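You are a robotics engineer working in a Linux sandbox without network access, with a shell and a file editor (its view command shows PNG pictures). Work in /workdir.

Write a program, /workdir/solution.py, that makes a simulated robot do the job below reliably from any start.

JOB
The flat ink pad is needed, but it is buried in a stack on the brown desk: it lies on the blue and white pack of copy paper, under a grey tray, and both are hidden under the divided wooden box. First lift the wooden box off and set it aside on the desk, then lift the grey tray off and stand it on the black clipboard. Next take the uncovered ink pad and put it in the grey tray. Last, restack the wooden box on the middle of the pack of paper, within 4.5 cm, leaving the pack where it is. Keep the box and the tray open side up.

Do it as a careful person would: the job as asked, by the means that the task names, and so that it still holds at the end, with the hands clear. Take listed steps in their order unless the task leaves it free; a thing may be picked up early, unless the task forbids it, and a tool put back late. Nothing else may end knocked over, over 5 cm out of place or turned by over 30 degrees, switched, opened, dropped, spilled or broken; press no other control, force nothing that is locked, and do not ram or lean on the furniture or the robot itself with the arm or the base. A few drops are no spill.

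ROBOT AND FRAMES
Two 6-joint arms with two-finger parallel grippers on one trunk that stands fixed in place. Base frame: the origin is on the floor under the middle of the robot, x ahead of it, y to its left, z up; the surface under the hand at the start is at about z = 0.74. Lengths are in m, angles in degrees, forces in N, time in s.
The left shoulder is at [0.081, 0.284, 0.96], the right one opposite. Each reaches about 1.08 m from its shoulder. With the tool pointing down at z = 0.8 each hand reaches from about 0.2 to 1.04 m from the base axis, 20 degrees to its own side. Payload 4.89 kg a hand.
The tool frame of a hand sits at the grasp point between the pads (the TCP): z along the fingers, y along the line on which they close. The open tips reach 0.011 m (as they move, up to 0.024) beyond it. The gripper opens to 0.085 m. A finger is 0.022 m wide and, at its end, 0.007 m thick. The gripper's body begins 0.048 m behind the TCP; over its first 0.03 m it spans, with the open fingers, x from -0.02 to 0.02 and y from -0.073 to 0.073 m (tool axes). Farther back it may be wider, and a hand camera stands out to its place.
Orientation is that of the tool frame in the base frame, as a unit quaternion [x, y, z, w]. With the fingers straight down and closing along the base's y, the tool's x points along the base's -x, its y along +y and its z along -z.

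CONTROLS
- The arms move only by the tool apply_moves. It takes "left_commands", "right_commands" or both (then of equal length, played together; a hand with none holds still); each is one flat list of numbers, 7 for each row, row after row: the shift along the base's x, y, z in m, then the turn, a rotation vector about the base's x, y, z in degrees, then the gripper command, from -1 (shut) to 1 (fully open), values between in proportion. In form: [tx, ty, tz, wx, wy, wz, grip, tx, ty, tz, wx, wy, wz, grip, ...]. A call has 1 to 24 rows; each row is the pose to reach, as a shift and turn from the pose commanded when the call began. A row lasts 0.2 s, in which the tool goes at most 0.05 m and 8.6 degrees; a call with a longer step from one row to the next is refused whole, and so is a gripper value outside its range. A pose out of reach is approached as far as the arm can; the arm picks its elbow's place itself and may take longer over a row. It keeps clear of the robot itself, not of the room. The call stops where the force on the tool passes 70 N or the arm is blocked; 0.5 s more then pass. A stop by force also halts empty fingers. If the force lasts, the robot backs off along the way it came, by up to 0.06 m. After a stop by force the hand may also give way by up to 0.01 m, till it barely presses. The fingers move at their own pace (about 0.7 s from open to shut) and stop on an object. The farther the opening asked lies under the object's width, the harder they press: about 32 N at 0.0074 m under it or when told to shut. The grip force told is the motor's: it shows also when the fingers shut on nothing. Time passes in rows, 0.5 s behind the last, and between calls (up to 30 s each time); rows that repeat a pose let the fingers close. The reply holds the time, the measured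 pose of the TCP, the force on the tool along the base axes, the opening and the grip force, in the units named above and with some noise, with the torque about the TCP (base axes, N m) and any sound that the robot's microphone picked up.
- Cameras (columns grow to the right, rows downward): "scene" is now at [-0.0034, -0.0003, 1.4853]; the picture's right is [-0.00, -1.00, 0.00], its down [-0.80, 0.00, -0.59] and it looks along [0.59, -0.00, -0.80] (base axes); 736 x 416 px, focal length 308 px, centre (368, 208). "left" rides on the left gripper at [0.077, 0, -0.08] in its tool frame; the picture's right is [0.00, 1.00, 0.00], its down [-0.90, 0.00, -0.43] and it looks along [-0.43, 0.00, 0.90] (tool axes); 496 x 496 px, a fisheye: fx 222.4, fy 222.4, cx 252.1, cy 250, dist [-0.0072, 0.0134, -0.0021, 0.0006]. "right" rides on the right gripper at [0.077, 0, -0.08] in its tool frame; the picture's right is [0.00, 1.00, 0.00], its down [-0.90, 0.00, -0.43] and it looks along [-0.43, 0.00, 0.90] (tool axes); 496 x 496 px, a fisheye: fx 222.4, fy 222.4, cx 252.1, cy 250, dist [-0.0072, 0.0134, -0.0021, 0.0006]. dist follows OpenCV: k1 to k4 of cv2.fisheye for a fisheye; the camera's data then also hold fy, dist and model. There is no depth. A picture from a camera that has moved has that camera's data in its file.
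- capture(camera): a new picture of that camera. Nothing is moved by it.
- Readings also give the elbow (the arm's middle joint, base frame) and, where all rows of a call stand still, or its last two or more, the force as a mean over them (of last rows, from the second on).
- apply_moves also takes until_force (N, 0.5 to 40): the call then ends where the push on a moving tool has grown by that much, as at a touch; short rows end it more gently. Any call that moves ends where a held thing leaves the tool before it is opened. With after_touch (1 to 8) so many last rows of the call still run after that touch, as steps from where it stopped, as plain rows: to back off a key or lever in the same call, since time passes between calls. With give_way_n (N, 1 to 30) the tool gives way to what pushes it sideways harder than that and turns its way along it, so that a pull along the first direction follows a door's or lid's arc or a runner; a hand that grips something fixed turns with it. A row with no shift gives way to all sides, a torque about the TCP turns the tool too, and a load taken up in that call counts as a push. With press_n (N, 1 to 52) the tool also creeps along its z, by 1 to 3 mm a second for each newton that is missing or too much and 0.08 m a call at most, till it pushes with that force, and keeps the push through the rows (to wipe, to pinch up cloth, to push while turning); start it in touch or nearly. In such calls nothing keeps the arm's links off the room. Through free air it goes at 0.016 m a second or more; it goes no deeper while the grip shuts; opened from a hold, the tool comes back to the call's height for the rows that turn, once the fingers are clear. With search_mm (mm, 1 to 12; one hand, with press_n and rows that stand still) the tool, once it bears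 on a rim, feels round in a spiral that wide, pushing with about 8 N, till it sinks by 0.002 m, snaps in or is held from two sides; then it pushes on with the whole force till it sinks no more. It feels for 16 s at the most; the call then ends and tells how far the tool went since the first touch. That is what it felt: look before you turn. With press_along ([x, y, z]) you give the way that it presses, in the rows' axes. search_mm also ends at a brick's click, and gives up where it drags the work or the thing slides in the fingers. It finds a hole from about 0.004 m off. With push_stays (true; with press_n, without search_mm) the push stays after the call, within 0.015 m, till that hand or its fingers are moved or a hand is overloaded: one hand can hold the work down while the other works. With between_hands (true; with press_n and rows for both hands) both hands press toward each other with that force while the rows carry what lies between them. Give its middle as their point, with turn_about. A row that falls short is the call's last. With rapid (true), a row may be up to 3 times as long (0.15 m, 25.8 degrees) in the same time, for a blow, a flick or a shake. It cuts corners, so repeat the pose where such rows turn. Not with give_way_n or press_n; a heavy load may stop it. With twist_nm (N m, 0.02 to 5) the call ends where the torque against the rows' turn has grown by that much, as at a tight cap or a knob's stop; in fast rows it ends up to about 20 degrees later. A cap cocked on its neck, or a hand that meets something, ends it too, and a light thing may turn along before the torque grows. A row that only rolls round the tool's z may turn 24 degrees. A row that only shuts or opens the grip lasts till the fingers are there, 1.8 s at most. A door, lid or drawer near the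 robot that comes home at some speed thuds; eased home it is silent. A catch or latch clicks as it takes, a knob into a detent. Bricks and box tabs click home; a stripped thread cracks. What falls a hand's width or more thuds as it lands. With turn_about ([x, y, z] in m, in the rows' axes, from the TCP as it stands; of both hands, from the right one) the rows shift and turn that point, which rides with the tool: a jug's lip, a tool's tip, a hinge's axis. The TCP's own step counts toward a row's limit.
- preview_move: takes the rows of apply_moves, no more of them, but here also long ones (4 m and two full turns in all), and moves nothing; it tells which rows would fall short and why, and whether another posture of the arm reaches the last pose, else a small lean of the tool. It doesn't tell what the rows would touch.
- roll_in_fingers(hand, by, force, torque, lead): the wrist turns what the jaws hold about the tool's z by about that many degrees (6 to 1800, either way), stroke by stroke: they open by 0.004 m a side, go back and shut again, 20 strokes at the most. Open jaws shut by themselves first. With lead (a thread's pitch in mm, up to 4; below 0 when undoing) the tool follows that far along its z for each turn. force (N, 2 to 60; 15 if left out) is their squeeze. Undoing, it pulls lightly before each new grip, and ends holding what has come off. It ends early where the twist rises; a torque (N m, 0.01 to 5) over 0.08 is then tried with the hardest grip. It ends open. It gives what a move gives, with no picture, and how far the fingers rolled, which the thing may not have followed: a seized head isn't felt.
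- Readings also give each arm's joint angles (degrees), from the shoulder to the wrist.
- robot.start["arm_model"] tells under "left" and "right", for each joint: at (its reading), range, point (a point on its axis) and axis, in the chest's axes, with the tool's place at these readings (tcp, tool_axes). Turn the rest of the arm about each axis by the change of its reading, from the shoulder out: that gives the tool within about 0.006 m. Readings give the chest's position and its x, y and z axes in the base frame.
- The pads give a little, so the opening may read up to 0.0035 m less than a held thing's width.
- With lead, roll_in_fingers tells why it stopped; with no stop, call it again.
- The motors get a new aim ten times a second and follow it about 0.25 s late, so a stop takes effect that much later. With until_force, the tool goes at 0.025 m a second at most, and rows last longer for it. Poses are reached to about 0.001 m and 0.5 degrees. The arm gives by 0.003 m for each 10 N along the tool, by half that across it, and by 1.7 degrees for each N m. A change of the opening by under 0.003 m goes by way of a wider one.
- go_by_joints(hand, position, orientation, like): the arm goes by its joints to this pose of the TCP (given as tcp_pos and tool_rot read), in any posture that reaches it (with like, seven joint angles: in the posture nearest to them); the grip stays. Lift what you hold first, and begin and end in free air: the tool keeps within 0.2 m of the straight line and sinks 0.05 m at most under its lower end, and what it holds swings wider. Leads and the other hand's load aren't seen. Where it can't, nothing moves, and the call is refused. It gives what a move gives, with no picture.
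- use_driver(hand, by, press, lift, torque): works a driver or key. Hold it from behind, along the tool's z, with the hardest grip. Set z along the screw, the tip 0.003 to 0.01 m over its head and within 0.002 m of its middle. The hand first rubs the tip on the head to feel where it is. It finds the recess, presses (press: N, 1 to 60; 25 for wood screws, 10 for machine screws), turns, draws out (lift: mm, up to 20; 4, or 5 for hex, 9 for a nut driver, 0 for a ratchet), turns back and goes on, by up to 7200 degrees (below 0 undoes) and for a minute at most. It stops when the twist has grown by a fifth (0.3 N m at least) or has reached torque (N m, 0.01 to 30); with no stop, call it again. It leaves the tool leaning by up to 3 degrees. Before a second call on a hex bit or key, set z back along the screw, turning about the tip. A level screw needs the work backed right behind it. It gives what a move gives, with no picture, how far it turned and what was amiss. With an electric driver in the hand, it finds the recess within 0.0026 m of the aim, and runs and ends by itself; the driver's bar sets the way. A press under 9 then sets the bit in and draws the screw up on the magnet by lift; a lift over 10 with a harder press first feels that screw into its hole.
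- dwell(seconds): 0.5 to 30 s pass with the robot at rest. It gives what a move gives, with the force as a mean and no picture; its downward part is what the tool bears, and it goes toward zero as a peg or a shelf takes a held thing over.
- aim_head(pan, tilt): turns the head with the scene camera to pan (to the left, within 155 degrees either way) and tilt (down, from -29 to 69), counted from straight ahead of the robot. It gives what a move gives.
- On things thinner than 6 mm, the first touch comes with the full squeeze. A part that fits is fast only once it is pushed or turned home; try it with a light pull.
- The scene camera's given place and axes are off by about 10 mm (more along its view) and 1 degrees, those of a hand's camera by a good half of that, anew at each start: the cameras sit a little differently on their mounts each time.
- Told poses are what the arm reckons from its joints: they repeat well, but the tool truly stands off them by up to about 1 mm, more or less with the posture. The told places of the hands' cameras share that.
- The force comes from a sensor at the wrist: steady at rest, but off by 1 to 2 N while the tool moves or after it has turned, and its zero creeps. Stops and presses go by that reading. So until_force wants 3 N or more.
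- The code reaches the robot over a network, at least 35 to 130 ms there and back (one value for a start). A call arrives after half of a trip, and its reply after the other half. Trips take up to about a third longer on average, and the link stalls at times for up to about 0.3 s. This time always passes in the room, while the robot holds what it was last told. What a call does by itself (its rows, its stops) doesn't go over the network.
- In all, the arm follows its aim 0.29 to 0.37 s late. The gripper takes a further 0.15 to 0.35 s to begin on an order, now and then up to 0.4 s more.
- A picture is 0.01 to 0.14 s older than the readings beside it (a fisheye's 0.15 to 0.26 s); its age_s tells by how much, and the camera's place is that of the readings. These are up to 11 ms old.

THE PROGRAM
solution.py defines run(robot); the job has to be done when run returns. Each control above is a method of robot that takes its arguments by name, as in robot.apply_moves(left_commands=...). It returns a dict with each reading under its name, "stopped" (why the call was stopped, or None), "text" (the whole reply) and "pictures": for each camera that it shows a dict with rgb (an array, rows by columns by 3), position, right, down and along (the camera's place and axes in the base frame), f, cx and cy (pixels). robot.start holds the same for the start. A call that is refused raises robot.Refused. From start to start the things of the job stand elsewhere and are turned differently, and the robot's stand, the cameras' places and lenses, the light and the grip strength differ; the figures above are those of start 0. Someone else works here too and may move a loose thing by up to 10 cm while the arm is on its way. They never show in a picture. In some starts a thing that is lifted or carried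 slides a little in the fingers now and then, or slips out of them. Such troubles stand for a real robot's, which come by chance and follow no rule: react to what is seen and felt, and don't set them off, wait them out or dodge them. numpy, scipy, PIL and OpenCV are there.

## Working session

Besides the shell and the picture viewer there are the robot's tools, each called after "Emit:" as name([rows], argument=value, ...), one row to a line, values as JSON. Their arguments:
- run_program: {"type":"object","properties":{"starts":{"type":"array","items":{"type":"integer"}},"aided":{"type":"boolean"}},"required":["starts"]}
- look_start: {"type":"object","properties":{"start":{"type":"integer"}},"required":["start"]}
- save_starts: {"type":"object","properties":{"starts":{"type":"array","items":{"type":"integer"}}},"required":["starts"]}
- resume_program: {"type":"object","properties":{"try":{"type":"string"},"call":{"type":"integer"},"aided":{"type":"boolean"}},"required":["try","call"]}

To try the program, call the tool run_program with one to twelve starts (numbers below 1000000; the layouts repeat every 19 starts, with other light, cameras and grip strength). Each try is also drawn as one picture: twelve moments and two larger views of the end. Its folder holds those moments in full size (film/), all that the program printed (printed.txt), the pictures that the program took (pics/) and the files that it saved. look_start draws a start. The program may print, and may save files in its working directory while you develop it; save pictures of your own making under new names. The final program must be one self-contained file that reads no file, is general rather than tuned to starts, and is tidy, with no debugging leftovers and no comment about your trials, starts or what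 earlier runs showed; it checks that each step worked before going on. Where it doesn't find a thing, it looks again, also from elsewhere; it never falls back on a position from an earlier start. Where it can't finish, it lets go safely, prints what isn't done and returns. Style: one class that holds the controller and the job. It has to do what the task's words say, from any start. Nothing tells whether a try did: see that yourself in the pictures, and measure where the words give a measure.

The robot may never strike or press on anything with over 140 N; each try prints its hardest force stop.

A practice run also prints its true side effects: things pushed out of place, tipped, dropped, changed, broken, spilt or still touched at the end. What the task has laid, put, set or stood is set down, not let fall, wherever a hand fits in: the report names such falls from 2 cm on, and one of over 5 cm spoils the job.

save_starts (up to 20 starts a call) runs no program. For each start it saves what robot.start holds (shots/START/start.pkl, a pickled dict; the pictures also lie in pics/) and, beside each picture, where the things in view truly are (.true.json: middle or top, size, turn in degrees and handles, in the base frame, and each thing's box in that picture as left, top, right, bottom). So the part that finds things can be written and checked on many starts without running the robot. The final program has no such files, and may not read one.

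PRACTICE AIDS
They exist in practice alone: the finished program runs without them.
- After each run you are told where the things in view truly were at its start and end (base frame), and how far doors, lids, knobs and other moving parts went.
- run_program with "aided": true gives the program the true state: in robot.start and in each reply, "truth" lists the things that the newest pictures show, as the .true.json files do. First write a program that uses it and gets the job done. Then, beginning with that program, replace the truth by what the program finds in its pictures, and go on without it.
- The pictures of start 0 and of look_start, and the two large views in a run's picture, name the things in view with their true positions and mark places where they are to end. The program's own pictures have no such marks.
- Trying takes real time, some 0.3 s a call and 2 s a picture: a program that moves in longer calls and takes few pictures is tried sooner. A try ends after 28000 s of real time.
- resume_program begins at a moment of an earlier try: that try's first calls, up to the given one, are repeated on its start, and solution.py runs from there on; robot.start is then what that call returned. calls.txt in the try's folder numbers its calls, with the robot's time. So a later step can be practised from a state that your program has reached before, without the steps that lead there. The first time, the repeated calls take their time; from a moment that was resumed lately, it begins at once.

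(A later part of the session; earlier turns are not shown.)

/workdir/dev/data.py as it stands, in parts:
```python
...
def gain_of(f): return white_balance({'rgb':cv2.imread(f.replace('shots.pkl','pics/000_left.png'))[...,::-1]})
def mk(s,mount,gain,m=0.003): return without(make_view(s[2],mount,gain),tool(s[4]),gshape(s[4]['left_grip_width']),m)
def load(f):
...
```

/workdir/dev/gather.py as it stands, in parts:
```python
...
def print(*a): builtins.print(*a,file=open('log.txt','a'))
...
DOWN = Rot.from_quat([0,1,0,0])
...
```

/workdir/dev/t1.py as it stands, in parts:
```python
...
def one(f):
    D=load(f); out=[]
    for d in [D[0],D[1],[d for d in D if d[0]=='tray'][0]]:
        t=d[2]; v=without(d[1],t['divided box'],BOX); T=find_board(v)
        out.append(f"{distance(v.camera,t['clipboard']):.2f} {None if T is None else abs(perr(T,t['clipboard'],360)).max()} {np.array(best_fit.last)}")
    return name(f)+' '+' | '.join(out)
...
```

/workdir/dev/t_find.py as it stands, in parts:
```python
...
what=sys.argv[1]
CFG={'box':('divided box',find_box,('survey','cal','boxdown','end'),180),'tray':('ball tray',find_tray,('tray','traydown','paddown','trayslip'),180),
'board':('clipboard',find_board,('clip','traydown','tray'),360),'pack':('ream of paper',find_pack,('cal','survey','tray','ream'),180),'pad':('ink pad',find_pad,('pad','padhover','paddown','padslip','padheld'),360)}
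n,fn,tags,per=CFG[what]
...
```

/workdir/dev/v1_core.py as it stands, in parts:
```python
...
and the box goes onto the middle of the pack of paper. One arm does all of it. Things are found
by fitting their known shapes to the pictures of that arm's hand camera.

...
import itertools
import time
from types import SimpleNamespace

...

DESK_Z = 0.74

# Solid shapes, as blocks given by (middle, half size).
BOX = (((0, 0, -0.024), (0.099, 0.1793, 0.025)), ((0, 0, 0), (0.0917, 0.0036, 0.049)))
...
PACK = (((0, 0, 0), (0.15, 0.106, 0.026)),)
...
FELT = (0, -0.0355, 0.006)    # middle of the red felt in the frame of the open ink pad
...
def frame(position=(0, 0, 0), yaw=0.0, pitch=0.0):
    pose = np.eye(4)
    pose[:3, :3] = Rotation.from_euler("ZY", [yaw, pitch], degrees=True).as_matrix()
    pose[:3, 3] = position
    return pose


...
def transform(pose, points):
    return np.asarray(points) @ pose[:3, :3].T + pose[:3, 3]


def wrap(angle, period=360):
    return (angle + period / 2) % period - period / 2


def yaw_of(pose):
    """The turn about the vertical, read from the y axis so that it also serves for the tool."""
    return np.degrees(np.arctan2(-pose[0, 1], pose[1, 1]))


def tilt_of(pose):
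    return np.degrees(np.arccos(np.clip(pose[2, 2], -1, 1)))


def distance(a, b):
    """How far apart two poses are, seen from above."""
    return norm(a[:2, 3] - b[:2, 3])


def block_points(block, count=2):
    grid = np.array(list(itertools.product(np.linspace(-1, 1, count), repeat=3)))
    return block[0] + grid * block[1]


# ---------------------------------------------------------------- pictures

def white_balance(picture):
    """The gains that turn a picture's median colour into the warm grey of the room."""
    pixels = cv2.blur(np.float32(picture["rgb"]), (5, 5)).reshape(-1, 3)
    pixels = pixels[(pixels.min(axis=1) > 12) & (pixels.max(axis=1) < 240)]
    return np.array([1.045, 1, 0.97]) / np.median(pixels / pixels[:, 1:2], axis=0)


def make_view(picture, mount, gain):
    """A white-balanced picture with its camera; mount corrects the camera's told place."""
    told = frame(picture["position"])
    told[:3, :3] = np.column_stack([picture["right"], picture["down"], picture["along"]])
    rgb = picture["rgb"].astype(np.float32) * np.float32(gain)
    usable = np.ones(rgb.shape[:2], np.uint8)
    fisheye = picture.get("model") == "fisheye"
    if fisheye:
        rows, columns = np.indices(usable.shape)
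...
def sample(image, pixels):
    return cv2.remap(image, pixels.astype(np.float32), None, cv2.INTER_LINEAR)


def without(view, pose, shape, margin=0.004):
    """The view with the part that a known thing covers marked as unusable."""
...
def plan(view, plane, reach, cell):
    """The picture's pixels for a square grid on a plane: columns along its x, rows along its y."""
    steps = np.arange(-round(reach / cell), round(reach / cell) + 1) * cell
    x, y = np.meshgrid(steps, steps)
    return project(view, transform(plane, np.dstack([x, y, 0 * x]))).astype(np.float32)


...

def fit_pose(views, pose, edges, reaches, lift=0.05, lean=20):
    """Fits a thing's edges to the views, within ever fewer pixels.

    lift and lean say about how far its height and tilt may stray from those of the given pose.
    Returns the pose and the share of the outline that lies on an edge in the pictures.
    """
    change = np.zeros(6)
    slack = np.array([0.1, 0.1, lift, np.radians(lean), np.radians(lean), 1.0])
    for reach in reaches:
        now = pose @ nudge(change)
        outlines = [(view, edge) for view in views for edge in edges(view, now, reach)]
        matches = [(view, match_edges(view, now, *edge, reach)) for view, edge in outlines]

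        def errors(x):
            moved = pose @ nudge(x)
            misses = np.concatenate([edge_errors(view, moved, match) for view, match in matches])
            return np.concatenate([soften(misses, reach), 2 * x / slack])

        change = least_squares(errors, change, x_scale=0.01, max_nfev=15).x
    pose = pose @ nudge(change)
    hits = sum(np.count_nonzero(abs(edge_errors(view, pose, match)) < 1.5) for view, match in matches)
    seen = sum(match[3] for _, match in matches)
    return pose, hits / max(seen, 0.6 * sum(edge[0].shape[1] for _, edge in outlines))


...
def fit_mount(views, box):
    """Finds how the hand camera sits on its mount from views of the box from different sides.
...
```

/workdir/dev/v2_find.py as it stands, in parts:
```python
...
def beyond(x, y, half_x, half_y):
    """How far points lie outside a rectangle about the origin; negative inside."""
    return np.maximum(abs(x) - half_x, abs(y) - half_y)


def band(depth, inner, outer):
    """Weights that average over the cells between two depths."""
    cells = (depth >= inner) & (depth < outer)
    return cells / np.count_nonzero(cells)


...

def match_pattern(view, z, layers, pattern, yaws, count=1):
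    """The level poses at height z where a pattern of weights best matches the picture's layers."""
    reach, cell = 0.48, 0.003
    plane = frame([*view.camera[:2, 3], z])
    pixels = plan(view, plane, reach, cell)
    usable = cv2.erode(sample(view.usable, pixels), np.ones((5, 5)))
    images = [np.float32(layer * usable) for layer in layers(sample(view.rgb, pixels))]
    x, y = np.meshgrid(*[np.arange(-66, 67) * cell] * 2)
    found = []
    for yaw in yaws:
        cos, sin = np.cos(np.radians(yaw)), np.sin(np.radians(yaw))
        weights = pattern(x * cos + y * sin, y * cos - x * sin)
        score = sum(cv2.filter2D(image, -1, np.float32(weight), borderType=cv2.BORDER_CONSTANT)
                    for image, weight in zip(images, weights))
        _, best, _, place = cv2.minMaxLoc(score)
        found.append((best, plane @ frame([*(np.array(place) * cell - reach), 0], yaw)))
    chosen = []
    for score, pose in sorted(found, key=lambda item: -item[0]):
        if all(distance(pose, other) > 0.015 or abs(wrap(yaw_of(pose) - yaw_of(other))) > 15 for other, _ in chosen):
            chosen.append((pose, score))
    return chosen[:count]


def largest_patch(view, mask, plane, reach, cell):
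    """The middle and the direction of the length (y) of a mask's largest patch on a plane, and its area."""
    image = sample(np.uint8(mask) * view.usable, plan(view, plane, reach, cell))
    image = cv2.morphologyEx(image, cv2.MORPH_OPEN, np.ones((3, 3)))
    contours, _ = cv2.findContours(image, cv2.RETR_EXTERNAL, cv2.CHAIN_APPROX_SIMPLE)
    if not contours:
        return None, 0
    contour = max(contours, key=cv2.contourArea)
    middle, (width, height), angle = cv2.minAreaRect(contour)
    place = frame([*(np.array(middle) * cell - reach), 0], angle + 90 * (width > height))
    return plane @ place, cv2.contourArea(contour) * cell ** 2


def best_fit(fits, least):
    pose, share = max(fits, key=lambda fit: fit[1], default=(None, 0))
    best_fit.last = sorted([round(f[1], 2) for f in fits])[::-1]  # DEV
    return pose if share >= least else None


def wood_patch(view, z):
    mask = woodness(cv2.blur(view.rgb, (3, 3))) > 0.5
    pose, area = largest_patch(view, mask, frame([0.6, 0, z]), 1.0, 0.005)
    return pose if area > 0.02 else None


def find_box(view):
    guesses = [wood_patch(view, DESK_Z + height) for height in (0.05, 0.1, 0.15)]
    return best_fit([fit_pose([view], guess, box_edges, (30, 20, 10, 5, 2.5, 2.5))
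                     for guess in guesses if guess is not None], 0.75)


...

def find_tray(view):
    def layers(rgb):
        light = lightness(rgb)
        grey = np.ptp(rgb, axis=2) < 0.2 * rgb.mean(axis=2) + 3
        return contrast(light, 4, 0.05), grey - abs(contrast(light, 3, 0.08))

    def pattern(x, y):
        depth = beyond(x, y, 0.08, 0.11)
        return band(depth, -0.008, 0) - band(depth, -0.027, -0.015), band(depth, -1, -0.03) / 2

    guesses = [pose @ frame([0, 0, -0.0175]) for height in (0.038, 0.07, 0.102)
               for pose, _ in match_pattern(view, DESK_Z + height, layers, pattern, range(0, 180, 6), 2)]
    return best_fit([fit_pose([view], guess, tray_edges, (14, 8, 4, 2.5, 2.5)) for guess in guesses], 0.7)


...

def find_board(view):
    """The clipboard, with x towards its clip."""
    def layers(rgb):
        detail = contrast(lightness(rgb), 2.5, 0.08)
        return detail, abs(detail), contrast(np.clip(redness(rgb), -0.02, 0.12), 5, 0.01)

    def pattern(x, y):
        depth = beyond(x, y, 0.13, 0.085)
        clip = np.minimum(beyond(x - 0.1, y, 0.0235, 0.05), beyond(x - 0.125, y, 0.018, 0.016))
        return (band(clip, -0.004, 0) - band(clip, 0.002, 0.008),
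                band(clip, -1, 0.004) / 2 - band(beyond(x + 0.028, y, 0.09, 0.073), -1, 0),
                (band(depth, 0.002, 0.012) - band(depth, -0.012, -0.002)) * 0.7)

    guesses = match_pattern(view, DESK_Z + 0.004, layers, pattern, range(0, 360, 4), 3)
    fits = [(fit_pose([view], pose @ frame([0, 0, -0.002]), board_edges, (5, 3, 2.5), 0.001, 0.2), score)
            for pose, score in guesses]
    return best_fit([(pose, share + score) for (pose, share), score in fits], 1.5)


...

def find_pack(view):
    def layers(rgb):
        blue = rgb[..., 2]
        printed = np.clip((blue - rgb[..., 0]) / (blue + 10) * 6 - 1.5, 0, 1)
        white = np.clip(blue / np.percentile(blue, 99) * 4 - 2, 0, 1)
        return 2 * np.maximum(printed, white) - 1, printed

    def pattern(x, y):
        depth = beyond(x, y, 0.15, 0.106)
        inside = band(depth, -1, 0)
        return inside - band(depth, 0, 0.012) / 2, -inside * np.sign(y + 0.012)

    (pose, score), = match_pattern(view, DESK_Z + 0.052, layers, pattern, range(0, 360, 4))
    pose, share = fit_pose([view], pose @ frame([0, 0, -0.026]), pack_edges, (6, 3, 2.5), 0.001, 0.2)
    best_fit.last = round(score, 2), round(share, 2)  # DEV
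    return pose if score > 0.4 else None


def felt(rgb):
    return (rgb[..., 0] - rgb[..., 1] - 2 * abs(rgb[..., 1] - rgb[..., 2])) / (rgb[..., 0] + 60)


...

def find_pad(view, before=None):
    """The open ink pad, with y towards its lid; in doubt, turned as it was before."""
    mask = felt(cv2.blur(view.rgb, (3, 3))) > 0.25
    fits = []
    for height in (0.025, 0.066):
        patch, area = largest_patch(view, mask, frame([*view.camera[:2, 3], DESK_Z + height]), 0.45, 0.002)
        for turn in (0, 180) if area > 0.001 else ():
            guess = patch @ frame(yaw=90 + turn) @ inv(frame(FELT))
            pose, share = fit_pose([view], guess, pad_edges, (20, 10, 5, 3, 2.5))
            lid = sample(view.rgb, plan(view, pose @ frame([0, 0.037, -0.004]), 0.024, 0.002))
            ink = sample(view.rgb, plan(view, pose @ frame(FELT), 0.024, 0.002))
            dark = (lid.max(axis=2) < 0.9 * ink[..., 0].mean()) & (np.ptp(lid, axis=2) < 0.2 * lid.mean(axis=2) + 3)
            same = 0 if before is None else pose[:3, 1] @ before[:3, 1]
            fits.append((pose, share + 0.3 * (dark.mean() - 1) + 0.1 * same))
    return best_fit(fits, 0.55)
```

View /workdir/start0/pics/000_scene.png

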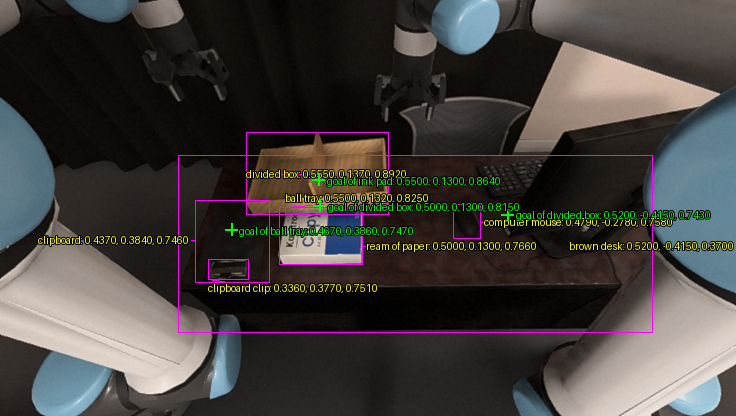

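```bash
cd /workdir/dev && cat > v3_job.py <<'E'


# ---------------------------------------------------------------- the job

# lookout: where the camera goes to see the thing, in the thing's frame; under: what may hide it.
# grasps: places for the TCP, in the thing's frame; the fingers come with opening, are asked to
# close to squeeze, and stand between the two widths while they hold the thing.
THINGS = {
    "box": SimpleNamespace(
        shape=BOX, find=find_box, edges=box_edges, lookout=frame((0, 0, 0.29)), under=(),
        grasps=[frame((0, 0, 0.02))], opening=0.045, squeeze=0.0, widths=(0.004, 0.014)),
    "tray": SimpleNamespace(
        shape=TRAY, find=find_tray, edges=tray_edges, lookout=frame((0, 0, 0.22)), under=("box",),
        grasps=[frame((x, 0, 0.0145), 90) for x in (-0.079, 0.079)],
        opening=0.034, squeeze=0.0, widths=(0.001, 0.008)),
    "ink pad": SimpleNamespace(
        shape=PAD, find=find_pad, edges=pad_edges, lookout=frame((0, -0.02, 0.17)), under=("box",),
        grasps=[frame((0, -0.034, 0))], opening=OPEN, squeeze=0.063, widths=(0.069, 0.08)),
    "clipboard": SimpleNamespace(
        shape=BOARD, find=find_board, lookout=frame((0.1, 0, 0.28), 90), under=("box", "tray")),
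    "pack": SimpleNamespace(
        shape=PACK, find=find_pack, lookout=frame((0, 0, 0.34), 90), under=("box",)),
}


class Failure(Exception):
    """The job cannot go on."""


class Job:
    """Drives the left arm through the job, looking before and after each step."""

    def __init__(self, robot):
        self.robot = robot
        self.state = robot.start
        self.gain = white_balance(robot.start["pictures"]["left"])
        self.mount = np.eye(4)
        self.opening = OPEN
        self.poses = {}
        self.expected = {}
        self.free_place = None
        self.held = None

    def run(self):
        steps = [
            ("set the wooden box aside on the desk", "box", self.place_on_desk),
            ("stand the grey tray on the clipboard", "tray", self.place_on_clipboard),
            ("put the ink pad in the tray", "ink pad", self.place_in_tray),
            ("restack the box on the pack of paper", "box", self.place_on_pack),
        ]
        to_do = list(steps)
        try:
            self.park_right_arm()
            self.calibrate()
            while to_do:
                self.put(*to_do[0][1:])
                print("Done:", to_do.pop(0)[0])
            for step in steps[1:3]:
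                to_do = [step]
                self.put(*step[1:], set_down=True)
            print("The job is done.")
        except (Failure, self.robot.Refused) as reason:
            print(f"Stopped: {reason}. Not done: {'; '.join(step[0] for step in to_do)}.")
        self.clear_hand()

    # ------------------------------------------------------------ moving

    def tool(self, hand="left"):
        pose = frame(self.state[f"{hand}_tcp_pos"])
        pose[:3, :3] = Rotation.from_quat(self.state[f"{hand}_tool_rot"]).as_matrix()
        return pose

    def move(self, target, step=0.04, hand="left", **options):
        """Moves a hand straight to a pose, by step each row; tells whether nothing stopped it."""
        for _ in range(4):
            here = self.tool(hand)
            shift = target[:3, 3] - here[:3, 3]
            spin = yaw_of(target) - yaw_of(here)
            lean = Rotation.from_matrix((frame(yaw=-spin) @ target @ inv(here))[:3, :3]).as_rotvec()
            count = int(max(norm(shift) / step, (abs(spin) + np.degrees(norm(lean))) / 8)) + 1
            rows = []
            for part in np.arange(1, min(count, 20) + 1) / count:
                turn = Rotation.from_euler("z", spin * part, degrees=True) * Rotation.from_rotvec(lean * part)
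                rows += np.r_[shift * part, turn.as_rotvec(degrees=True), 2 * self.opening / OPEN - 1].tolist()
            self.state = self.robot.apply_moves(**{f"{hand}_commands": rows}, **options)
            if self.state["stopped"] or count <= 20:
                return not self.state["stopped"]
        return False

    def set_opening(self, opening):
        self.opening = opening
        self.state = self.robot.apply_moves(left_commands=[0, 0, 0, 0, 0, 0, 2 * opening / OPEN - 1])

    def safe_height(self):
        """A height at which the empty hand passes over all known things."""
        tops = [corners(pose, THINGS[name].shape)[:, 2].max() for name, pose in self.poses.items()]
        return max(tops, default=OVERVIEW_Z) + 0.045

    def travel(self, target, opening=OPEN):
        """Takes the empty hand up, across and down to a pose; tells whether it got there."""
        height = max(self.tool()[2, 3], target[2, 3], self.safe_height())
        if height > self.tool()[2, 3] + 0.005:
            self.move(at_height(self.tool(), height))
        self.opening = opening
        arrived = self.move(at_height(target, height))
        if arrived and height > target[2, 3] + 0.003:
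            arrived = self.move(target, 0.03)
        return arrived and distance(self.tool(), target) < 0.005

    def park_right_arm(self):
        self.move(at_height(self.tool("right"), PARKED[2]), hand="right")
        self.move(frame(PARKED) @ DOWN, hand="right")

    def clear_hand(self):
        """Sets down whatever is still held, and raises the hand."""
        if self.held and self.is_holding():
            self.move(at_height(self.tool(), DESK_Z), 0.004, until_force=TOUCH)
            self.set_opening(THINGS[self.held].opening)
        self.move(at_height(self.tool(), OVERVIEW_Z))

    # ------------------------------------------------------------ looking

    def capture(self, hidden_by=(), margin=0.003):
        """A view from the hand camera, without the gripper and the named things."""
        self.state = self.robot.dwell(seconds=0.5)
        view = make_view(self.robot.capture(camera="left")["pictures"]["left"], self.mount, self.gain)
        view = without(view, self.tool(), gripper_shape(self.state["left_grip_width"]), margin)
        for name in hidden_by:
            view = without(view, self.poses[name], THINGS[name].shape)
        return view

    def look(self, lookout, hidden_by=(), margin=0.003):
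        """A view with the camera at the lookout, or as far above it as the hand has to stay."""
        tool = lookout @ DOWN @ inv(frame(CAMERA))
        self.travel(at_height(tool, max(tool[2, 3], self.safe_height())))
        return self.capture(hidden_by, margin)

    def lookout_for(self, name, pose):
        """The lookout above a thing, turned whichever way round is easier for the wrist."""
        lookout = level(pose) @ THINGS[name].lookout
        yaws = [yaw for yaw in wrap(yaw_of(lookout) + np.array([0, 180])) if abs(yaw) <= WRIST_RANGE]
        return frame(lookout[:3, 3], min(yaws, key=lambda yaw: abs(yaw - yaw_of(self.tool()))))

    def sight(self, name, lookout):
        """Looks for a thing from both sides of a lookout, and again from above it if it is elsewhere."""
        thing = THINGS[name]
        for _ in range(3):
            views = [self.look(lookout @ frame((0.025 * side, 0.04 * side, 0)), thing.under) for side in (-1, 1)]
            pose = thing.find(views)
            if pose is None:
                return None
            before, lookout = lookout, self.lookout_for(name, pose)
            if norm(lookout[:3, 3] - before[:3, 3]) < 0.07:
                return pose
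        return None

    def locate(self, name):
        """Finds a thing afresh: first where it is expected, then from all over the arm's range."""
        expected = self.poses.get(name, self.expected.get(name))
        pose = None if expected is None else self.sight(name, self.lookout_for(name, expected))
        if pose is None and self.is_covered(name):
            return self.poses[name]
        near = self.tool() if expected is None else expected
        lookouts = sorted(OVERVIEWS, key=lambda lookout: distance(lookout, near))
        while pose is None and lookouts:
            pose = self.sight(name, lookouts.pop(0))
        if pose is None:
            raise Failure(f"the {name} was not found")
        self.poses[name] = pose
        if name in BENEATH:
            lower, depth = BENEATH[name]
            self.expected.setdefault(lower, level(pose) @ frame((0, 0, -depth)))
        return pose

    def is_covered(self, name):
        """Whether a thing was seen before, and the part that it is known by now lies under another."""
        if name not in self.poses:
            return False
        mark = (self.poses[name] @ THINGS[name].lookout)[:2, 3]
        return any(clearance([[*mark, self.poses[other][2, 3]]], self.poses[other], THINGS[other].shape) < 0.02
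                   for other in THINGS[name].under)

    def calibrate(self):
        """Finds how the hand camera sits on its mount by looking at the box from several sides."""
        for _ in range(3):
            box = self.locate("box")
            views = [self.look(frame(box[:3, 3]) @ lookout, margin=0.012) for lookout in CALIBRATION_LOOKOUTS]
            mount, share = fit_mount(views, box)
            if share > 0.88:
                self.mount = mount
                return
        raise Failure("the views of the box do not agree with each other")

    def is_unmoved(self, name):
        """Whether a picture from where the hand is shows a thing's edges where they were."""
        thing, pose = THINGS[name], self.poses[name]
        now, share = fit_pose([self.capture(thing.under)], pose, thing.edges, (6, 3, 2.5), 0.002, 0.5)
        return share > 0.7 and distance(now, pose) < 0.004

    # ------------------------------------------------------------ where things go

    def place_on_desk(self):
        box = self.poses["box"]
        standing = at_height(level(box), DESK_Z + 0.049)
        if self.free_place is None or not agree(box, standing):
            stack = frame([*self.expected["tray"][:2, 3], DESK_Z])
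            place = find_free_desk([self.look(stack @ lookout, ["box"]) for lookout in DESK_LOOKOUTS], stack)
            if place is not None:
                self.free_place = at_height(place, standing[2, 3])
        if self.free_place is None:
            raise Failure("no free place for the box was found on the desk")
        return self.free_place

    def place_on_clipboard(self):
        return self.locate("clipboard") @ frame((-0.036, 0, 0.0195), 90)

    def place_in_tray(self):
        return level(self.locate("tray")) @ frame((0, 0, TRAY_FLOOR + 0.008))

    def place_on_pack(self):
        return self.locate("pack") @ frame((0, 0, 0.075), 90)

    # ------------------------------------------------------------ handling

    def put(self, name, find_place, set_down=False):
        """Carries a thing to its place until it has been set down there and is seen to be there."""
        for attempt in itertools.count():
            pose, place = self.locate(name), find_place()
            if set_down and agree(pose, place):
                return
            if attempt == ATTEMPTS:
                raise Failure(f"the {name} could not be brought to its place")
            grasp, place = self.choose_grasp(name, place)
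            set_down = self.pick(name, grasp) and self.carry(name, place)

    def choose_grasp(self, name, place):
        """The grasp, and which way round the thing ends, with most room and least turning."""
        thing, pose = THINGS[name], self.poses[name]
        hand = corners(np.eye(4), gripper_shape(thing.opening))
        options = []
        for spot, flip, turn in itertools.product(thing.grasps, (0, 180), (0, 180)):
            grasp, end = spot @ frame(yaw=flip) @ DOWN, place @ frame(yaw=turn)
            tools = pose @ grasp, end @ grasp
            room = sum(min(0.04, clearance(transform(tool, hand), self.poses[other], THINGS[other].shape))
                       for tool in tools for other in {"box", "pack"} & set(self.poses) - {name})
            first, last = map(yaw_of, tools)
            excess = max(abs(first), abs(last), WRIST_RANGE) - WRIST_RANGE
            options.append((0.01 * excess + 5e-5 * (abs(first) + abs(last - first)) - room, grasp, end))
        return min(options, key=lambda option: option[0])[1:]

    def is_holding(self):
        narrowest, widest = THINGS[self.held].widths
        return narrowest < self.state["left_grip_width"] < widest

    def pick(self, name, grasp):
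        """Closes the fingers on a thing; tells whether they hold it."""
        thing, pose = THINGS[name], self.poses[name]
        hover = pose @ grasp @ frame((0, 0, -0.07))
        if not self.travel(hover, thing.opening):
            return False
        if not self.is_unmoved(name):
            if distance(self.locate(name), pose) > 0.003 or not self.travel(hover, thing.opening):
                return False
        if not self.move(pose @ grasp, 0.004, until_force=TOUCH):
            short = -(inv(pose @ grasp) @ self.tool())[2, 3]
            self.move(self.tool() @ frame((0, 0, -0.004)))  # the fingers grow longer as they close
            if short > 0.02:
                self.withdraw()
                return False
        self.held = name
        self.set_opening(thing.squeeze)
        if not self.is_holding():
            self.set_opening(thing.opening)
            self.withdraw()
        return self.held is not None

    def carry(self, name, place):
        """Takes the held thing to a place, or back if that is blocked; tells whether it stands there."""
        origin = self.tool()
        hold = inv(self.poses[name]) @ origin
        shape = THINGS[name].shape
        underside = corners(self.poses[name], shape[:1])[::2, 2].max()
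        half_height = -corners(np.eye(4), shape)[:, 2].min()
        height = max(underside, PACK_TOP) + 0.025 + half_height + hold[2, 3]
        set_down = self.bring(place @ hold, height)
        if self.is_holding() and not set_down:
            print(f"The place for the {name} is blocked; taking it back.")
            self.bring(origin, height)
        if self.is_holding():
            self.set_opening(THINGS[name].opening)
        else:
            print(f"The {name} slipped out of the fingers.")
        self.withdraw()
        return set_down

    def bring(self, target, height):
        """Lifts the held thing, takes it across and lowers it; tells whether it met the ground there."""
        self.move(at_height(self.tool(), height), 0.015)
        if self.is_holding():
            self.move(at_height(target, height), 0.03)
        if self.is_holding():
            self.move(at_height(target, target[2, 3] - 0.015), 0.004, until_force=SET_DOWN)
        return self.is_holding() and norm(self.tool()[:3, 3] - target[:3, 3]) < 0.022

    def withdraw(self):
        self.held = None
        self.move(self.tool() @ frame((0, 0, -0.07)), 0.02)


def run(robot):
    Job(robot).run()
E
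```

```text
(no output)
```

```bash
cd /workdir/dev && python3 - <<'E'
s=open('v3_job.py').read()
s=s.replace('''class Failure(Exception):
    """The job cannot go on."""


''','').replace('Failure','RuntimeError')
s=s.replace('''# lookout: where the camera goes to see the thing, in the thing's frame; under: what may hide it.
# grasps: places for the TCP, in the thing's frame; the fingers come with opening, are asked to
# close to squeeze, and stand between the two widths while they hold the thing.
''','''OPEN = 0.085                          # the gripper's full opening
DOWN = np.diag([-1.0, 1, -1, 1])      # the tool with its fingers straight down
CAMERA = (0.077, 0, -0.08)            # the hand camera in the tool's frame
WRIST_RANGE = 120                     # how far the hand is turned about the vertical, either way
TOUCH = 5                             # the force in N that counts as a touch
ATTEMPTS = 8                          # how often a thing is picked up at most in one step
PARKED = (0.55, -0.42, 1.3)           # where the right hand waits
HIGH = 1.17                           # a height at which the hand is well above the desk and its things

# Places for the camera: over the arm's whole range, around the box, and over the desk around the stack.
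OVERVIEWS = [frame((x, y, HIGH - CAMERA[2])) for x in (0.45, 0.65) for y in (-0.1, 0.15, 0.4, 0.65)]
CALIBRATION_LOOKOUTS = [
    frame((0, 0.25, 0.31)), frame((0, -0.25, 0.31)), frame((0, 0, 0.33), -70), frame((0, 0, 0.33), 70),
    frame((0.04, 0, 0.27), 0, 20), frame((0, 0, 0.23))]
DESK_LOOKOUTS = [
    frame((0, 0.35, 0.51), -90), frame((-0.15, 0.22, 0.51)), frame((0.15, 0.22, 0.51), 0, 15),
    frame((0.15, -0.22, 0.51), 0, 15), frame((-0.15, -0.22, 0.51)), frame((0, -0.35, 0.51), 90)]

# What lies beneath what in the stack, and how far their middles are apart.
BENEATH = {"box": ("tray", 0.067), "tray": ("ink pad", 0.025), "ink pad": ("pack", 0.034)}

# In each thing's own frame: lookout is where the camera goes to see it, and grasps are places for
# the TCP. The fingers come with opening, are told to close to squeeze, and stop between the two
# widths if they hold the thing. The things in under may come to hide the mark that it is known by.
''')
s=s.replace('''lookout=frame((0, 0, 0.22)), under=("box",),''','''lookout=frame((0, 0, 0.22)), under=(),''').replace('''0.17)), under=("box",),''','''0.17)), under=(),''')
s=s.replace('''under=("box", "tray")),''','''under=("box", "tray"),
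        mark=((0.11, 0, 0), (0.02, 0.055, 0))),''').replace('''0.34), 90), under=("box",)),''','''0.34), 90), under=("box",),
        mark=PACK[0]),''')
a=s.index('    def is_covered'); b=s.index('    def calibrate')
s=s[:a]+'''    def is_covered(self, name):
        """Whether a thing was seen before and its mark now lies under another thing."""
        thing = THINGS[name]
        for other in thing.under if name in self.poses else ():
            cover = level(self.poses[other])
            mark = transform(at_height(self.poses[name], cover[2, 3]), block_points(thing.mark, 5))
            if clearance(mark, cover, THINGS[other].shape) < 0.003:
                return True
        return False

'''+s[b:]
s=s.replace('default=OVERVIEW_Z) + 0.045','default=DESK_Z) + 0.045').replace('OVERVIEW_Z','HIGH')
s=s.replace('''        narrowest, widest = THINGS[self.held].widths
        return narrowest < self.state["left_grip_width"] < widest
''','''        return self.held is not None and self.state["left_grip_width"] > THINGS[self.held].widths[0]
''').replace("if self.held and self.is_holding():","if self.is_holding():")
s=s.replace('''        if not self.is_holding():
            self.set_opening(thing.opening)''','''        if not self.is_holding() or self.state["left_grip_width"] > thing.widths[1]:
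            self.set_opening(thing.opening)''')
s=s.replace('''        if self.is_holding():
            self.move(at_height(target, target[2, 3] - 0.015), 0.004, until_force=SET_DOWN)
        return self.is_holding() and norm(self.tool()[:3, 3] - target[:3, 3]) < 0.022
''','''        if not self.is_holding():
            return False
        touched = not self.move(at_height(target, target[2, 3] - 0.02), 0.004, until_force=TOUCH)
        return touched and self.is_holding() and norm(self.tool()[:3, 3] - target[:3, 3]) < 0.022
''')
open('v3_job.py','w').write(s)

s=open('v1_core.py').read()
s=s.replace('''DESK_Z = 0.74
''','''DESK_Z = 0.74
PACK_TOP = DESK_Z + 0.052
''').replace('import time\n','')
s=s.replace('''def block_points(''','''def level(pose):
    return frame(pose[:3, 3], yaw_of(pose))


def at_height(pose, z):
    return frame((0, 0, z - pose[2, 3])) @ pose


def agree(pose, place):
    """Whether a thing stands at a place, either way round."""
    return (distance(pose, place) < 0.015 and abs(pose[2, 3] - place[2, 3]) < 0.012
            and tilt_of(pose) < 5 and abs(wrap(yaw_of(pose) - yaw_of(place), 180)) < 8)


def block_points(''')
s=s.replace('''    return block[0] + grid * block[1]
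''','''    return block[0] + grid * block[1]


def corners(pose, shape):
    """The corners of a shape's blocks, lower and upper ones in turn."""
    return transform(pose, np.concatenate([block_points(block) for block in shape]))


def clearance(points, pose, shape):
    """How near the nearest of the points comes to a shape."""
    local = transform(inv(pose), points)
    return min(norm(np.maximum(abs(local - middle) - half, 0), axis=1).min() for middle, half in shape)


def gripper_shape(opening):
    """The two fingers and the gripper's body, in the tool's frame."""
    tip = np.interp(opening, (0.02, 0.06, 0.085), (0.024, 0.019, 0.011))
    fingers = [((0, side * (opening / 2 + 0.004), tip - 0.02), (0.011, 0.004, 0.02)) for side in (-1, 1)]
    return (*fingers, ((0, 0, tip - 0.085), (0.02, 0.075, 0.05)))
''')
open('v1_core.py','w').write(s)

s=open('v2_find.py').read()
a=s.index('def match_pattern'); b=s.index('def largest_patch')
s=s[:a]+'''def match_pattern(images, plane, cell, pattern, yaws, count=1):
    """The poses on a plane where a pattern of weights best matches some plan images, with scores."""
    middle, size = len(images[0]) // 2, round(0.22 / cell)
    x, y = np.meshgrid(*[np.arange(-size, size + 1) * cell] * 2)
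    found = []
    for yaw in yaws:
        cos, sin = np.cos(np.radians(yaw)), np.sin(np.radians(yaw))
        weights = pattern(x * cos + y * sin, y * cos - x * sin)
        score = sum(cv2.filter2D(np.float32(image), -1, np.float32(weight), borderType=cv2.BORDER_CONSTANT)
                    for image, weight in zip(images, weights))
        _, best, _, place = cv2.minMaxLoc(score)
        found.append((best, plane @ frame([*(np.subtract(place, middle) * cell), 0], yaw)))
    chosen = []
    for score, pose in sorted(found, key=lambda item: -item[0]):
        if all(distance(pose, other) > 0.015 or abs(wrap(yaw_of(pose) - yaw_of(other))) > 15 for other, _ in chosen):
            chosen.append((pose, score))
    return chosen[:count]


def search_level(views, z, layers, pattern, yaws, count=1):
    """Matches a pattern to layers made from what the views show at the height z."""
    plane = frame([*np.mean([view.camera[:2, 3] for view in views], axis=0), z])
    total = seen = 0
    for view in views:
        pixels = plan(view, plane, 0.48, 0.003)
        usable = cv2.erode(sample(view.usable, pixels), np.ones((5, 5)))
        total = total + np.array(layers(sample(view.rgb, pixels))) * usable
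        seen = seen + usable
    return match_pattern(total / np.maximum(seen, 1), plane, 0.003, pattern, yaws, count)


'''+s[b:]
s=s.replace('> 0.5\n    pose, area','> 0.35\n    pose, area')
s=s.replace('''def find_box(view):
    guesses = [wood_patch(view, DESK_Z + height) for height in (0.05, 0.1, 0.15)]
    return best_fit([fit_pose([view], guess''','''def find_box(views):
    guesses = [wood_patch(view, DESK_Z + height) for view in views for height in (0.05, 0.1, 0.15)]
    return best_fit([fit_pose(views, guess''')
s=s.replace('def find_tray(view)','def find_tray(views)').replace('def find_board(view)','def find_board(views)').replace('def find_pack(view)','def find_pack(views)')
s=s.replace('match_pattern(view, DESK_Z + 0.052','search_level(views, PACK_TOP').replace('match_pattern(view, ','search_level(views, ').replace('fit_pose([view]','fit_pose(views')
s=s.replace('in fits], 1.5)','in fits], 2.3)').replace('score > 0.4','score > 1')
a=s.index('def find_pad')
s=s[:a]+'''def find_pad(views):
    """The open ink pad, with y towards its lid."""
    view = views[0]
    mask = felt(cv2.blur(view.rgb, (3, 3))) > 0.25
    fits = []
    for height in (0.025, 0.066):
        patch, area = largest_patch(view, mask, frame([*view.camera[:2, 3], DESK_Z + height]), 0.45, 0.002)
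        for turn in (0, 180) if area > 0.001 else ():
            guess = patch @ frame(yaw=90 + turn) @ inv(frame(FELT))
            pose, share = fit_pose(views, guess, pad_edges, (20, 10, 5, 3, 2.5))
            lid = sample(view.rgb, plan(view, pose @ frame([0, 0.037, -0.004]), 0.024, 0.002))
            ink = sample(view.rgb, plan(view, pose @ frame(FELT), 0.024, 0.002))
            dark = (lid.max(axis=2) < 0.9 * ink[..., 0].mean()) & (np.ptp(lid, axis=2) < 0.2 * lid.mean(axis=2) + 3)
            fits.append((pose, share + 0.3 * (dark.mean() - 1)))
    return best_fit(fits, 0.7)


def find_free_desk(views, plane):
    """The pose on the desk, near the plane's origin, with most bare desk under and around the box."""
    reach, cell = 0.5, 0.005
    total = trust = 0
    for view in views:
        pixels = plan(view, plane, reach, cell)
        red, green, blue = cv2.split(sample(cv2.GaussianBlur(view.rgb, None, 1.5), pixels))
        weight = sample(view.usable, pixels) / (red + green + 20) ** 2  # glare counts for little
        total = total + weight * (red - green - np.maximum(green - blue, 0)) / (red + green + 10)
        trust = trust + weight
    brown = cv2.GaussianBlur(total / (trust + 1e-12), None, 1)
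    bare = np.clip((brown - 0.02) / 0.015, 0, 1)

    def pattern(x, y):
        depth = beyond(x, y, 0.1, 0.18)
        rim = np.exp(-abs(depth) / 0.012)
        return [band(depth, -1, 0) + rim / rim.sum()]

    (pose, score), = match_pattern([bare], plane, cell, pattern, range(0, 180, 3))
    best_fit.last = round(score, 3); find_free_desk.brown = brown  # DEV
    return pose if score > 1.85 else None
'''
open('v2_find.py','w').write(s)
E
cat > wrap_dev.py <<'E'


# ================= dev wrapper
import builtins, pickle, time, traceback
def log(*a): builtins.print(*a, file=open('log.txt', 'a'))
def print(*a): log('>>', *a); builtins.print(*a) if not a[0].startswith('Done') else None
def show(T): return None if T is None else f"{T[:3,3].round(4)} yaw {yaw_of(T):.1f} tilt {tilt_of(T):.1f}"
NAMES = {'box': 'divided box', 'tray': 'ball tray', 'ink pad': 'ink pad', 'clipboard': 'clipboard', 'pack': 'ream of paper'}
class Spy:
    def __init__(s, robot): s.r = robot; s.start = robot.start; s.Refused = robot.Refused; s.truth = {}; s.pic = None; s.drop = None
    def note(s, r):
        t = r.get('truth') or []
        for x in (t.get('things', []) if isinstance(t, dict) else t): s.truth[x['name']] = x
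        return r
    def dwell(s, **k): return s.r.dwell(**k)
    def capture(s, **k): r = s.note(s.r.capture(**k)); s.pic = r['pictures']['left']; return r
    def apply_moves(s, **k):
        h = 'left' if 'left_commands' in k else 'right'
        rows = np.array(k[h + '_commands']).reshape(-1, 7)
        if s.drop is not None and norm(rows[-1, :2]) > 0.03:
            n = max(1, int(round(len(rows) * s.drop))); rows = rows[:n + 1].copy(); rows[max(0, n - 1):, 6] = 1 if rows[0, 6] > 0 else -0.3; s.drop = None
            r = s.r.apply_moves(left_commands=rows.ravel().tolist()); log('  INJECTED DROP')
            r = dict(s.r.apply_moves(left_commands=[0, 0, 0.03, 0, 0, 0, rows[-1, 6], 0, 0, 0.06, 0, 0, 0, rows[-1, 6]])); r['left_grip_width'] = 0.0; r['stopped'] = 'injected'
            return r
        r = s.r.apply_moves(**k)
        log(f"    {h[0]} t{r['t']} n{len(rows)} {r[h+'_tcp_pos']} F{r[h+'_wrist_force']} w{r[h+'_grip_width']} {r[h+'_grasp_force']} {(r['stopped'] or '')[:90]}")
        return r
class Dev(Job):
    def __init__(s, robot): super().__init__(robot); s.shots = []; s.events = []; s.dropped = {}; s.rng = np.random.default_rng()
    def capture(s, hidden_by=(), margin=0.003):
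        v = super().capture(hidden_by, margin)
        s.shots.append(dict(pic=s.robot.pic, usable=v.usable, mount=s.mount, gain=s.gain, truth=dict(s.robot.truth), tool=s.tool(), width=s.state['left_grip_width'], poses=dict(s.poses)))
        v.index = len(s.shots) - 1
        return v
    def is_unmoved(s, name):
        r = super().is_unmoved(name); log('  unmoved', name, r); s.events.append(('hover', name, [len(s.shots) - 1], s.poses[name])); return r
    def put(s, name, find_place, **k): s.step = find_place.__name__; log('PUT', name, s.step); return super().put(name, find_place, **k)
    def carry(s, name, place):
        log('  carry', name, show(place))
        if s.dropped.get(s.step, 0) < DROPS.get(s.step, 0) and distance(place, s.poses[name]) > 0.05:
            s.dropped[s.step] = s.dropped.get(s.step, 0) + 1; s.robot.drop = s.rng.uniform(*SPAN)
        r = super().carry(name, place); s.robot.drop = None; log('  carried', r); return r
def run(robot):
    job = Dev(Spy(robot))
    def spy(name, fn):
        def find(views, *a):
            t0 = time.process_time(); T = fn(views, *a); t = job.robot.truth.get(NAMES.get(name)); err = ''
            if t and T is not None: err = f"err {((T[:3,3]-t['centre'])*1e3).round(1)} {wrap(yaw_of(T)-t['yaw'],360 if name in ('ink pad','clipboard') else 180):.1f} truetilt {t['tilt']}"
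            elif t: err = f"TRUE {t['centre']} {t['yaw']} {t['tilt']}"
            log('  find', name, [v.index for v in views], show(T), np.array(best_fit.last).ravel()[:4], err, f"{time.process_time()-t0:.1f}s")
            job.events.append(('find', name, [v.index for v in views], T, a)); return T
        return find
    for name, thing in THINGS.items(): thing.find = spy(name, thing.find)
    globals()['find_free_desk'] = spy('desk', find_free_desk)
    try: job.run()
    finally: pickle.dump((job.shots, job.events), open('data.pkl', 'wb'))
E
cat > build.py <<'E'
import sys,re
s=''.join(open(f'/workdir/dev/{f}.py').read() for f in ('v1_core','v2_find','v3_job'))
if len(sys.argv)>1:
    s+=f"\nDROPS={dict(zip(['place_on_desk','place_on_clipboard','place_in_tray','place_on_pack'],map(int,sys.argv[1])))}\nSPAN={sys.argv[2] if len(sys.argv)>2 else (0.2,0.9)}\n"+open('/workdir/dev/wrap_dev.py').read()
else: s=''.join(l for l in s.splitlines(True) if '# DEV' not in l)
open('/workdir/solution.py','w').write(s); compile(s,'solution.py','exec'); print(len(s.splitlines()),'lines')
E
python3 build.py 0000 && cd .. && python3 -c "import solution" && df -h /workdir | tail -1
```

```text
903 lines
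/dev/vda        252G  2.3G   79G   3% /
```

Emit:
run_program(starts=[19,5], aided=true)

```text
start 19: the program ran to its end; ended at 442 s after 277 calls; force stops 0; side effects: none; picture: runs/015_start19/film.png
truly, at the start (base frame, m): divided box middle [0.555, 0.137, 0.892], turned 0.0 degrees; brown desk middle [0.52, -0.415, 0.37], turned -90.0 degrees; ball tray middle [0.55, 0.132, 0.825], turned 0.0 degrees; clipboard middle [0.437, 0.384, 0.746], turned -176.0 degrees; ream of paper middle [0.5, 0.13, 0.766], turned 0.0 degrees; computer mouse middle [0.479, -0.278, 0.758], turned -78.0 degrees; computer power button middle [0.427, -0.385, 0.817], slid to -0.0 (shut 0.0, open 0.003); clipboard clip middle [0.336, 0.377, 0.751], turned to -0.0 degrees (shut 0.0, open 30.0)
truly, at the end (base frame, m): divided box middle [0.533, -0.137, 0.789], turned 87.0 degrees; brown desk middle [0.52, -0.415, 0.37], turned -90.0 degrees; ball tray middle [0.472, 0.386, 0.761], turned -86.0 degrees; clipboard middle [0.437, 0.384, 0.746], turned -176.0 degrees; ink pad middle [0.55, 0.13, 0.8], turned 0.0 degrees; ream of paper middle [0.5, 0.13, 0.766], turned 0.0 degrees; computer screen middle [0.442, -0.57, 0.964], turned to -0.2 degrees (shut 0.0, open 12.0)
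truly, parts that move: computer power button slides from 0 (shut) to 3 (open) mm: -0 at the start, -0 to -0 on the way, -0 at the end; clipboard clip turns from 0 (shut) to 30 (open) degrees: -0 at the start, -0 to -0 on the way, -0 at the end; computer screen turns from 0 (shut) to 12 (open) degrees: -0.2 at the start, -0.2 to -0.2 on the way, -0.2 at the end
The tray slipped out of the fingers.
The tray slipped out of the fingers.
Stopped: the clipboard was not found. Not done: stand the grey tray on the clipboard; put the ink pad in the tray; restack the box on the pack of paper.

start 5: the program ran to its end; ended at 316 s after 198 calls; force stops 0; side effects: none; picture: runs/015_start5/film.png
truly, at the start (base frame, m): divided box middle [0.595, 0.313, 0.892], turned -180.0 degrees; brown desk middle [0.63, 0.865, 0.37], turned 90.0 degrees; clipboard middle [0.58, 0.042, 0.746], turned -20.0 degrees; ream of paper middle [0.65, 0.32, 0.766], turned 180.0 degrees; computer mouse middle [0.671, 0.728, 0.758], turned 102.0 degrees; clipboard clip middle [0.675, 0.007, 0.751], turned to -0.0 degrees (shut 0.0, open 30.0); computer power button middle [0.723, 0.835, 0.817], slid to -0.0 (shut 0.0, open 0.003); computer screen middle [0.708, 1.02, 0.964], turned to -0.2 degrees (shut 0.0, open 12.0)
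truly, at the end (base frame, m): divided box middle [0.615, 0.589, 0.789], turned -96.0 degrees; brown desk middle [0.63, 0.865, 0.37], turned 90.0 degrees; ball tray middle [0.548, 0.055, 0.761], turned -110.0 degrees; clipboard middle [0.58, 0.042, 0.746], turned -20.0 degrees; ink pad middle [0.6, 0.32, 0.8], turned 180.0 degrees; ream of paper middle [0.65, 0.32, 0.766], turned 180.0 degrees; computer screen middle [0.708, 1.02, 0.964], turned to -0.2 degrees (shut 0.0, open 12.0); computer mouse middle [0.671, 0.728, 0.758], turned 102.0 degrees
truly, parts that move: clipboard clip turns from 0 (shut) to 30 (open) degrees: -0 at the start, -0 to -0 on the way, -0 at the end; computer power button slides from 0 (shut) to 3 (open) mm: -0 at the start, -0 to -0 on the way, -0 at the end; computer screen turns from 0 (shut) to 12 (open) degrees: -0.2 at the start, -0.2 to -0.2 on the way, -0.2 at the end
Stopped: the clipboard was not found. Not done: stand the grey tray on the clipboard; put the ink pad in the tray; restack the box on the pack of paper.
```

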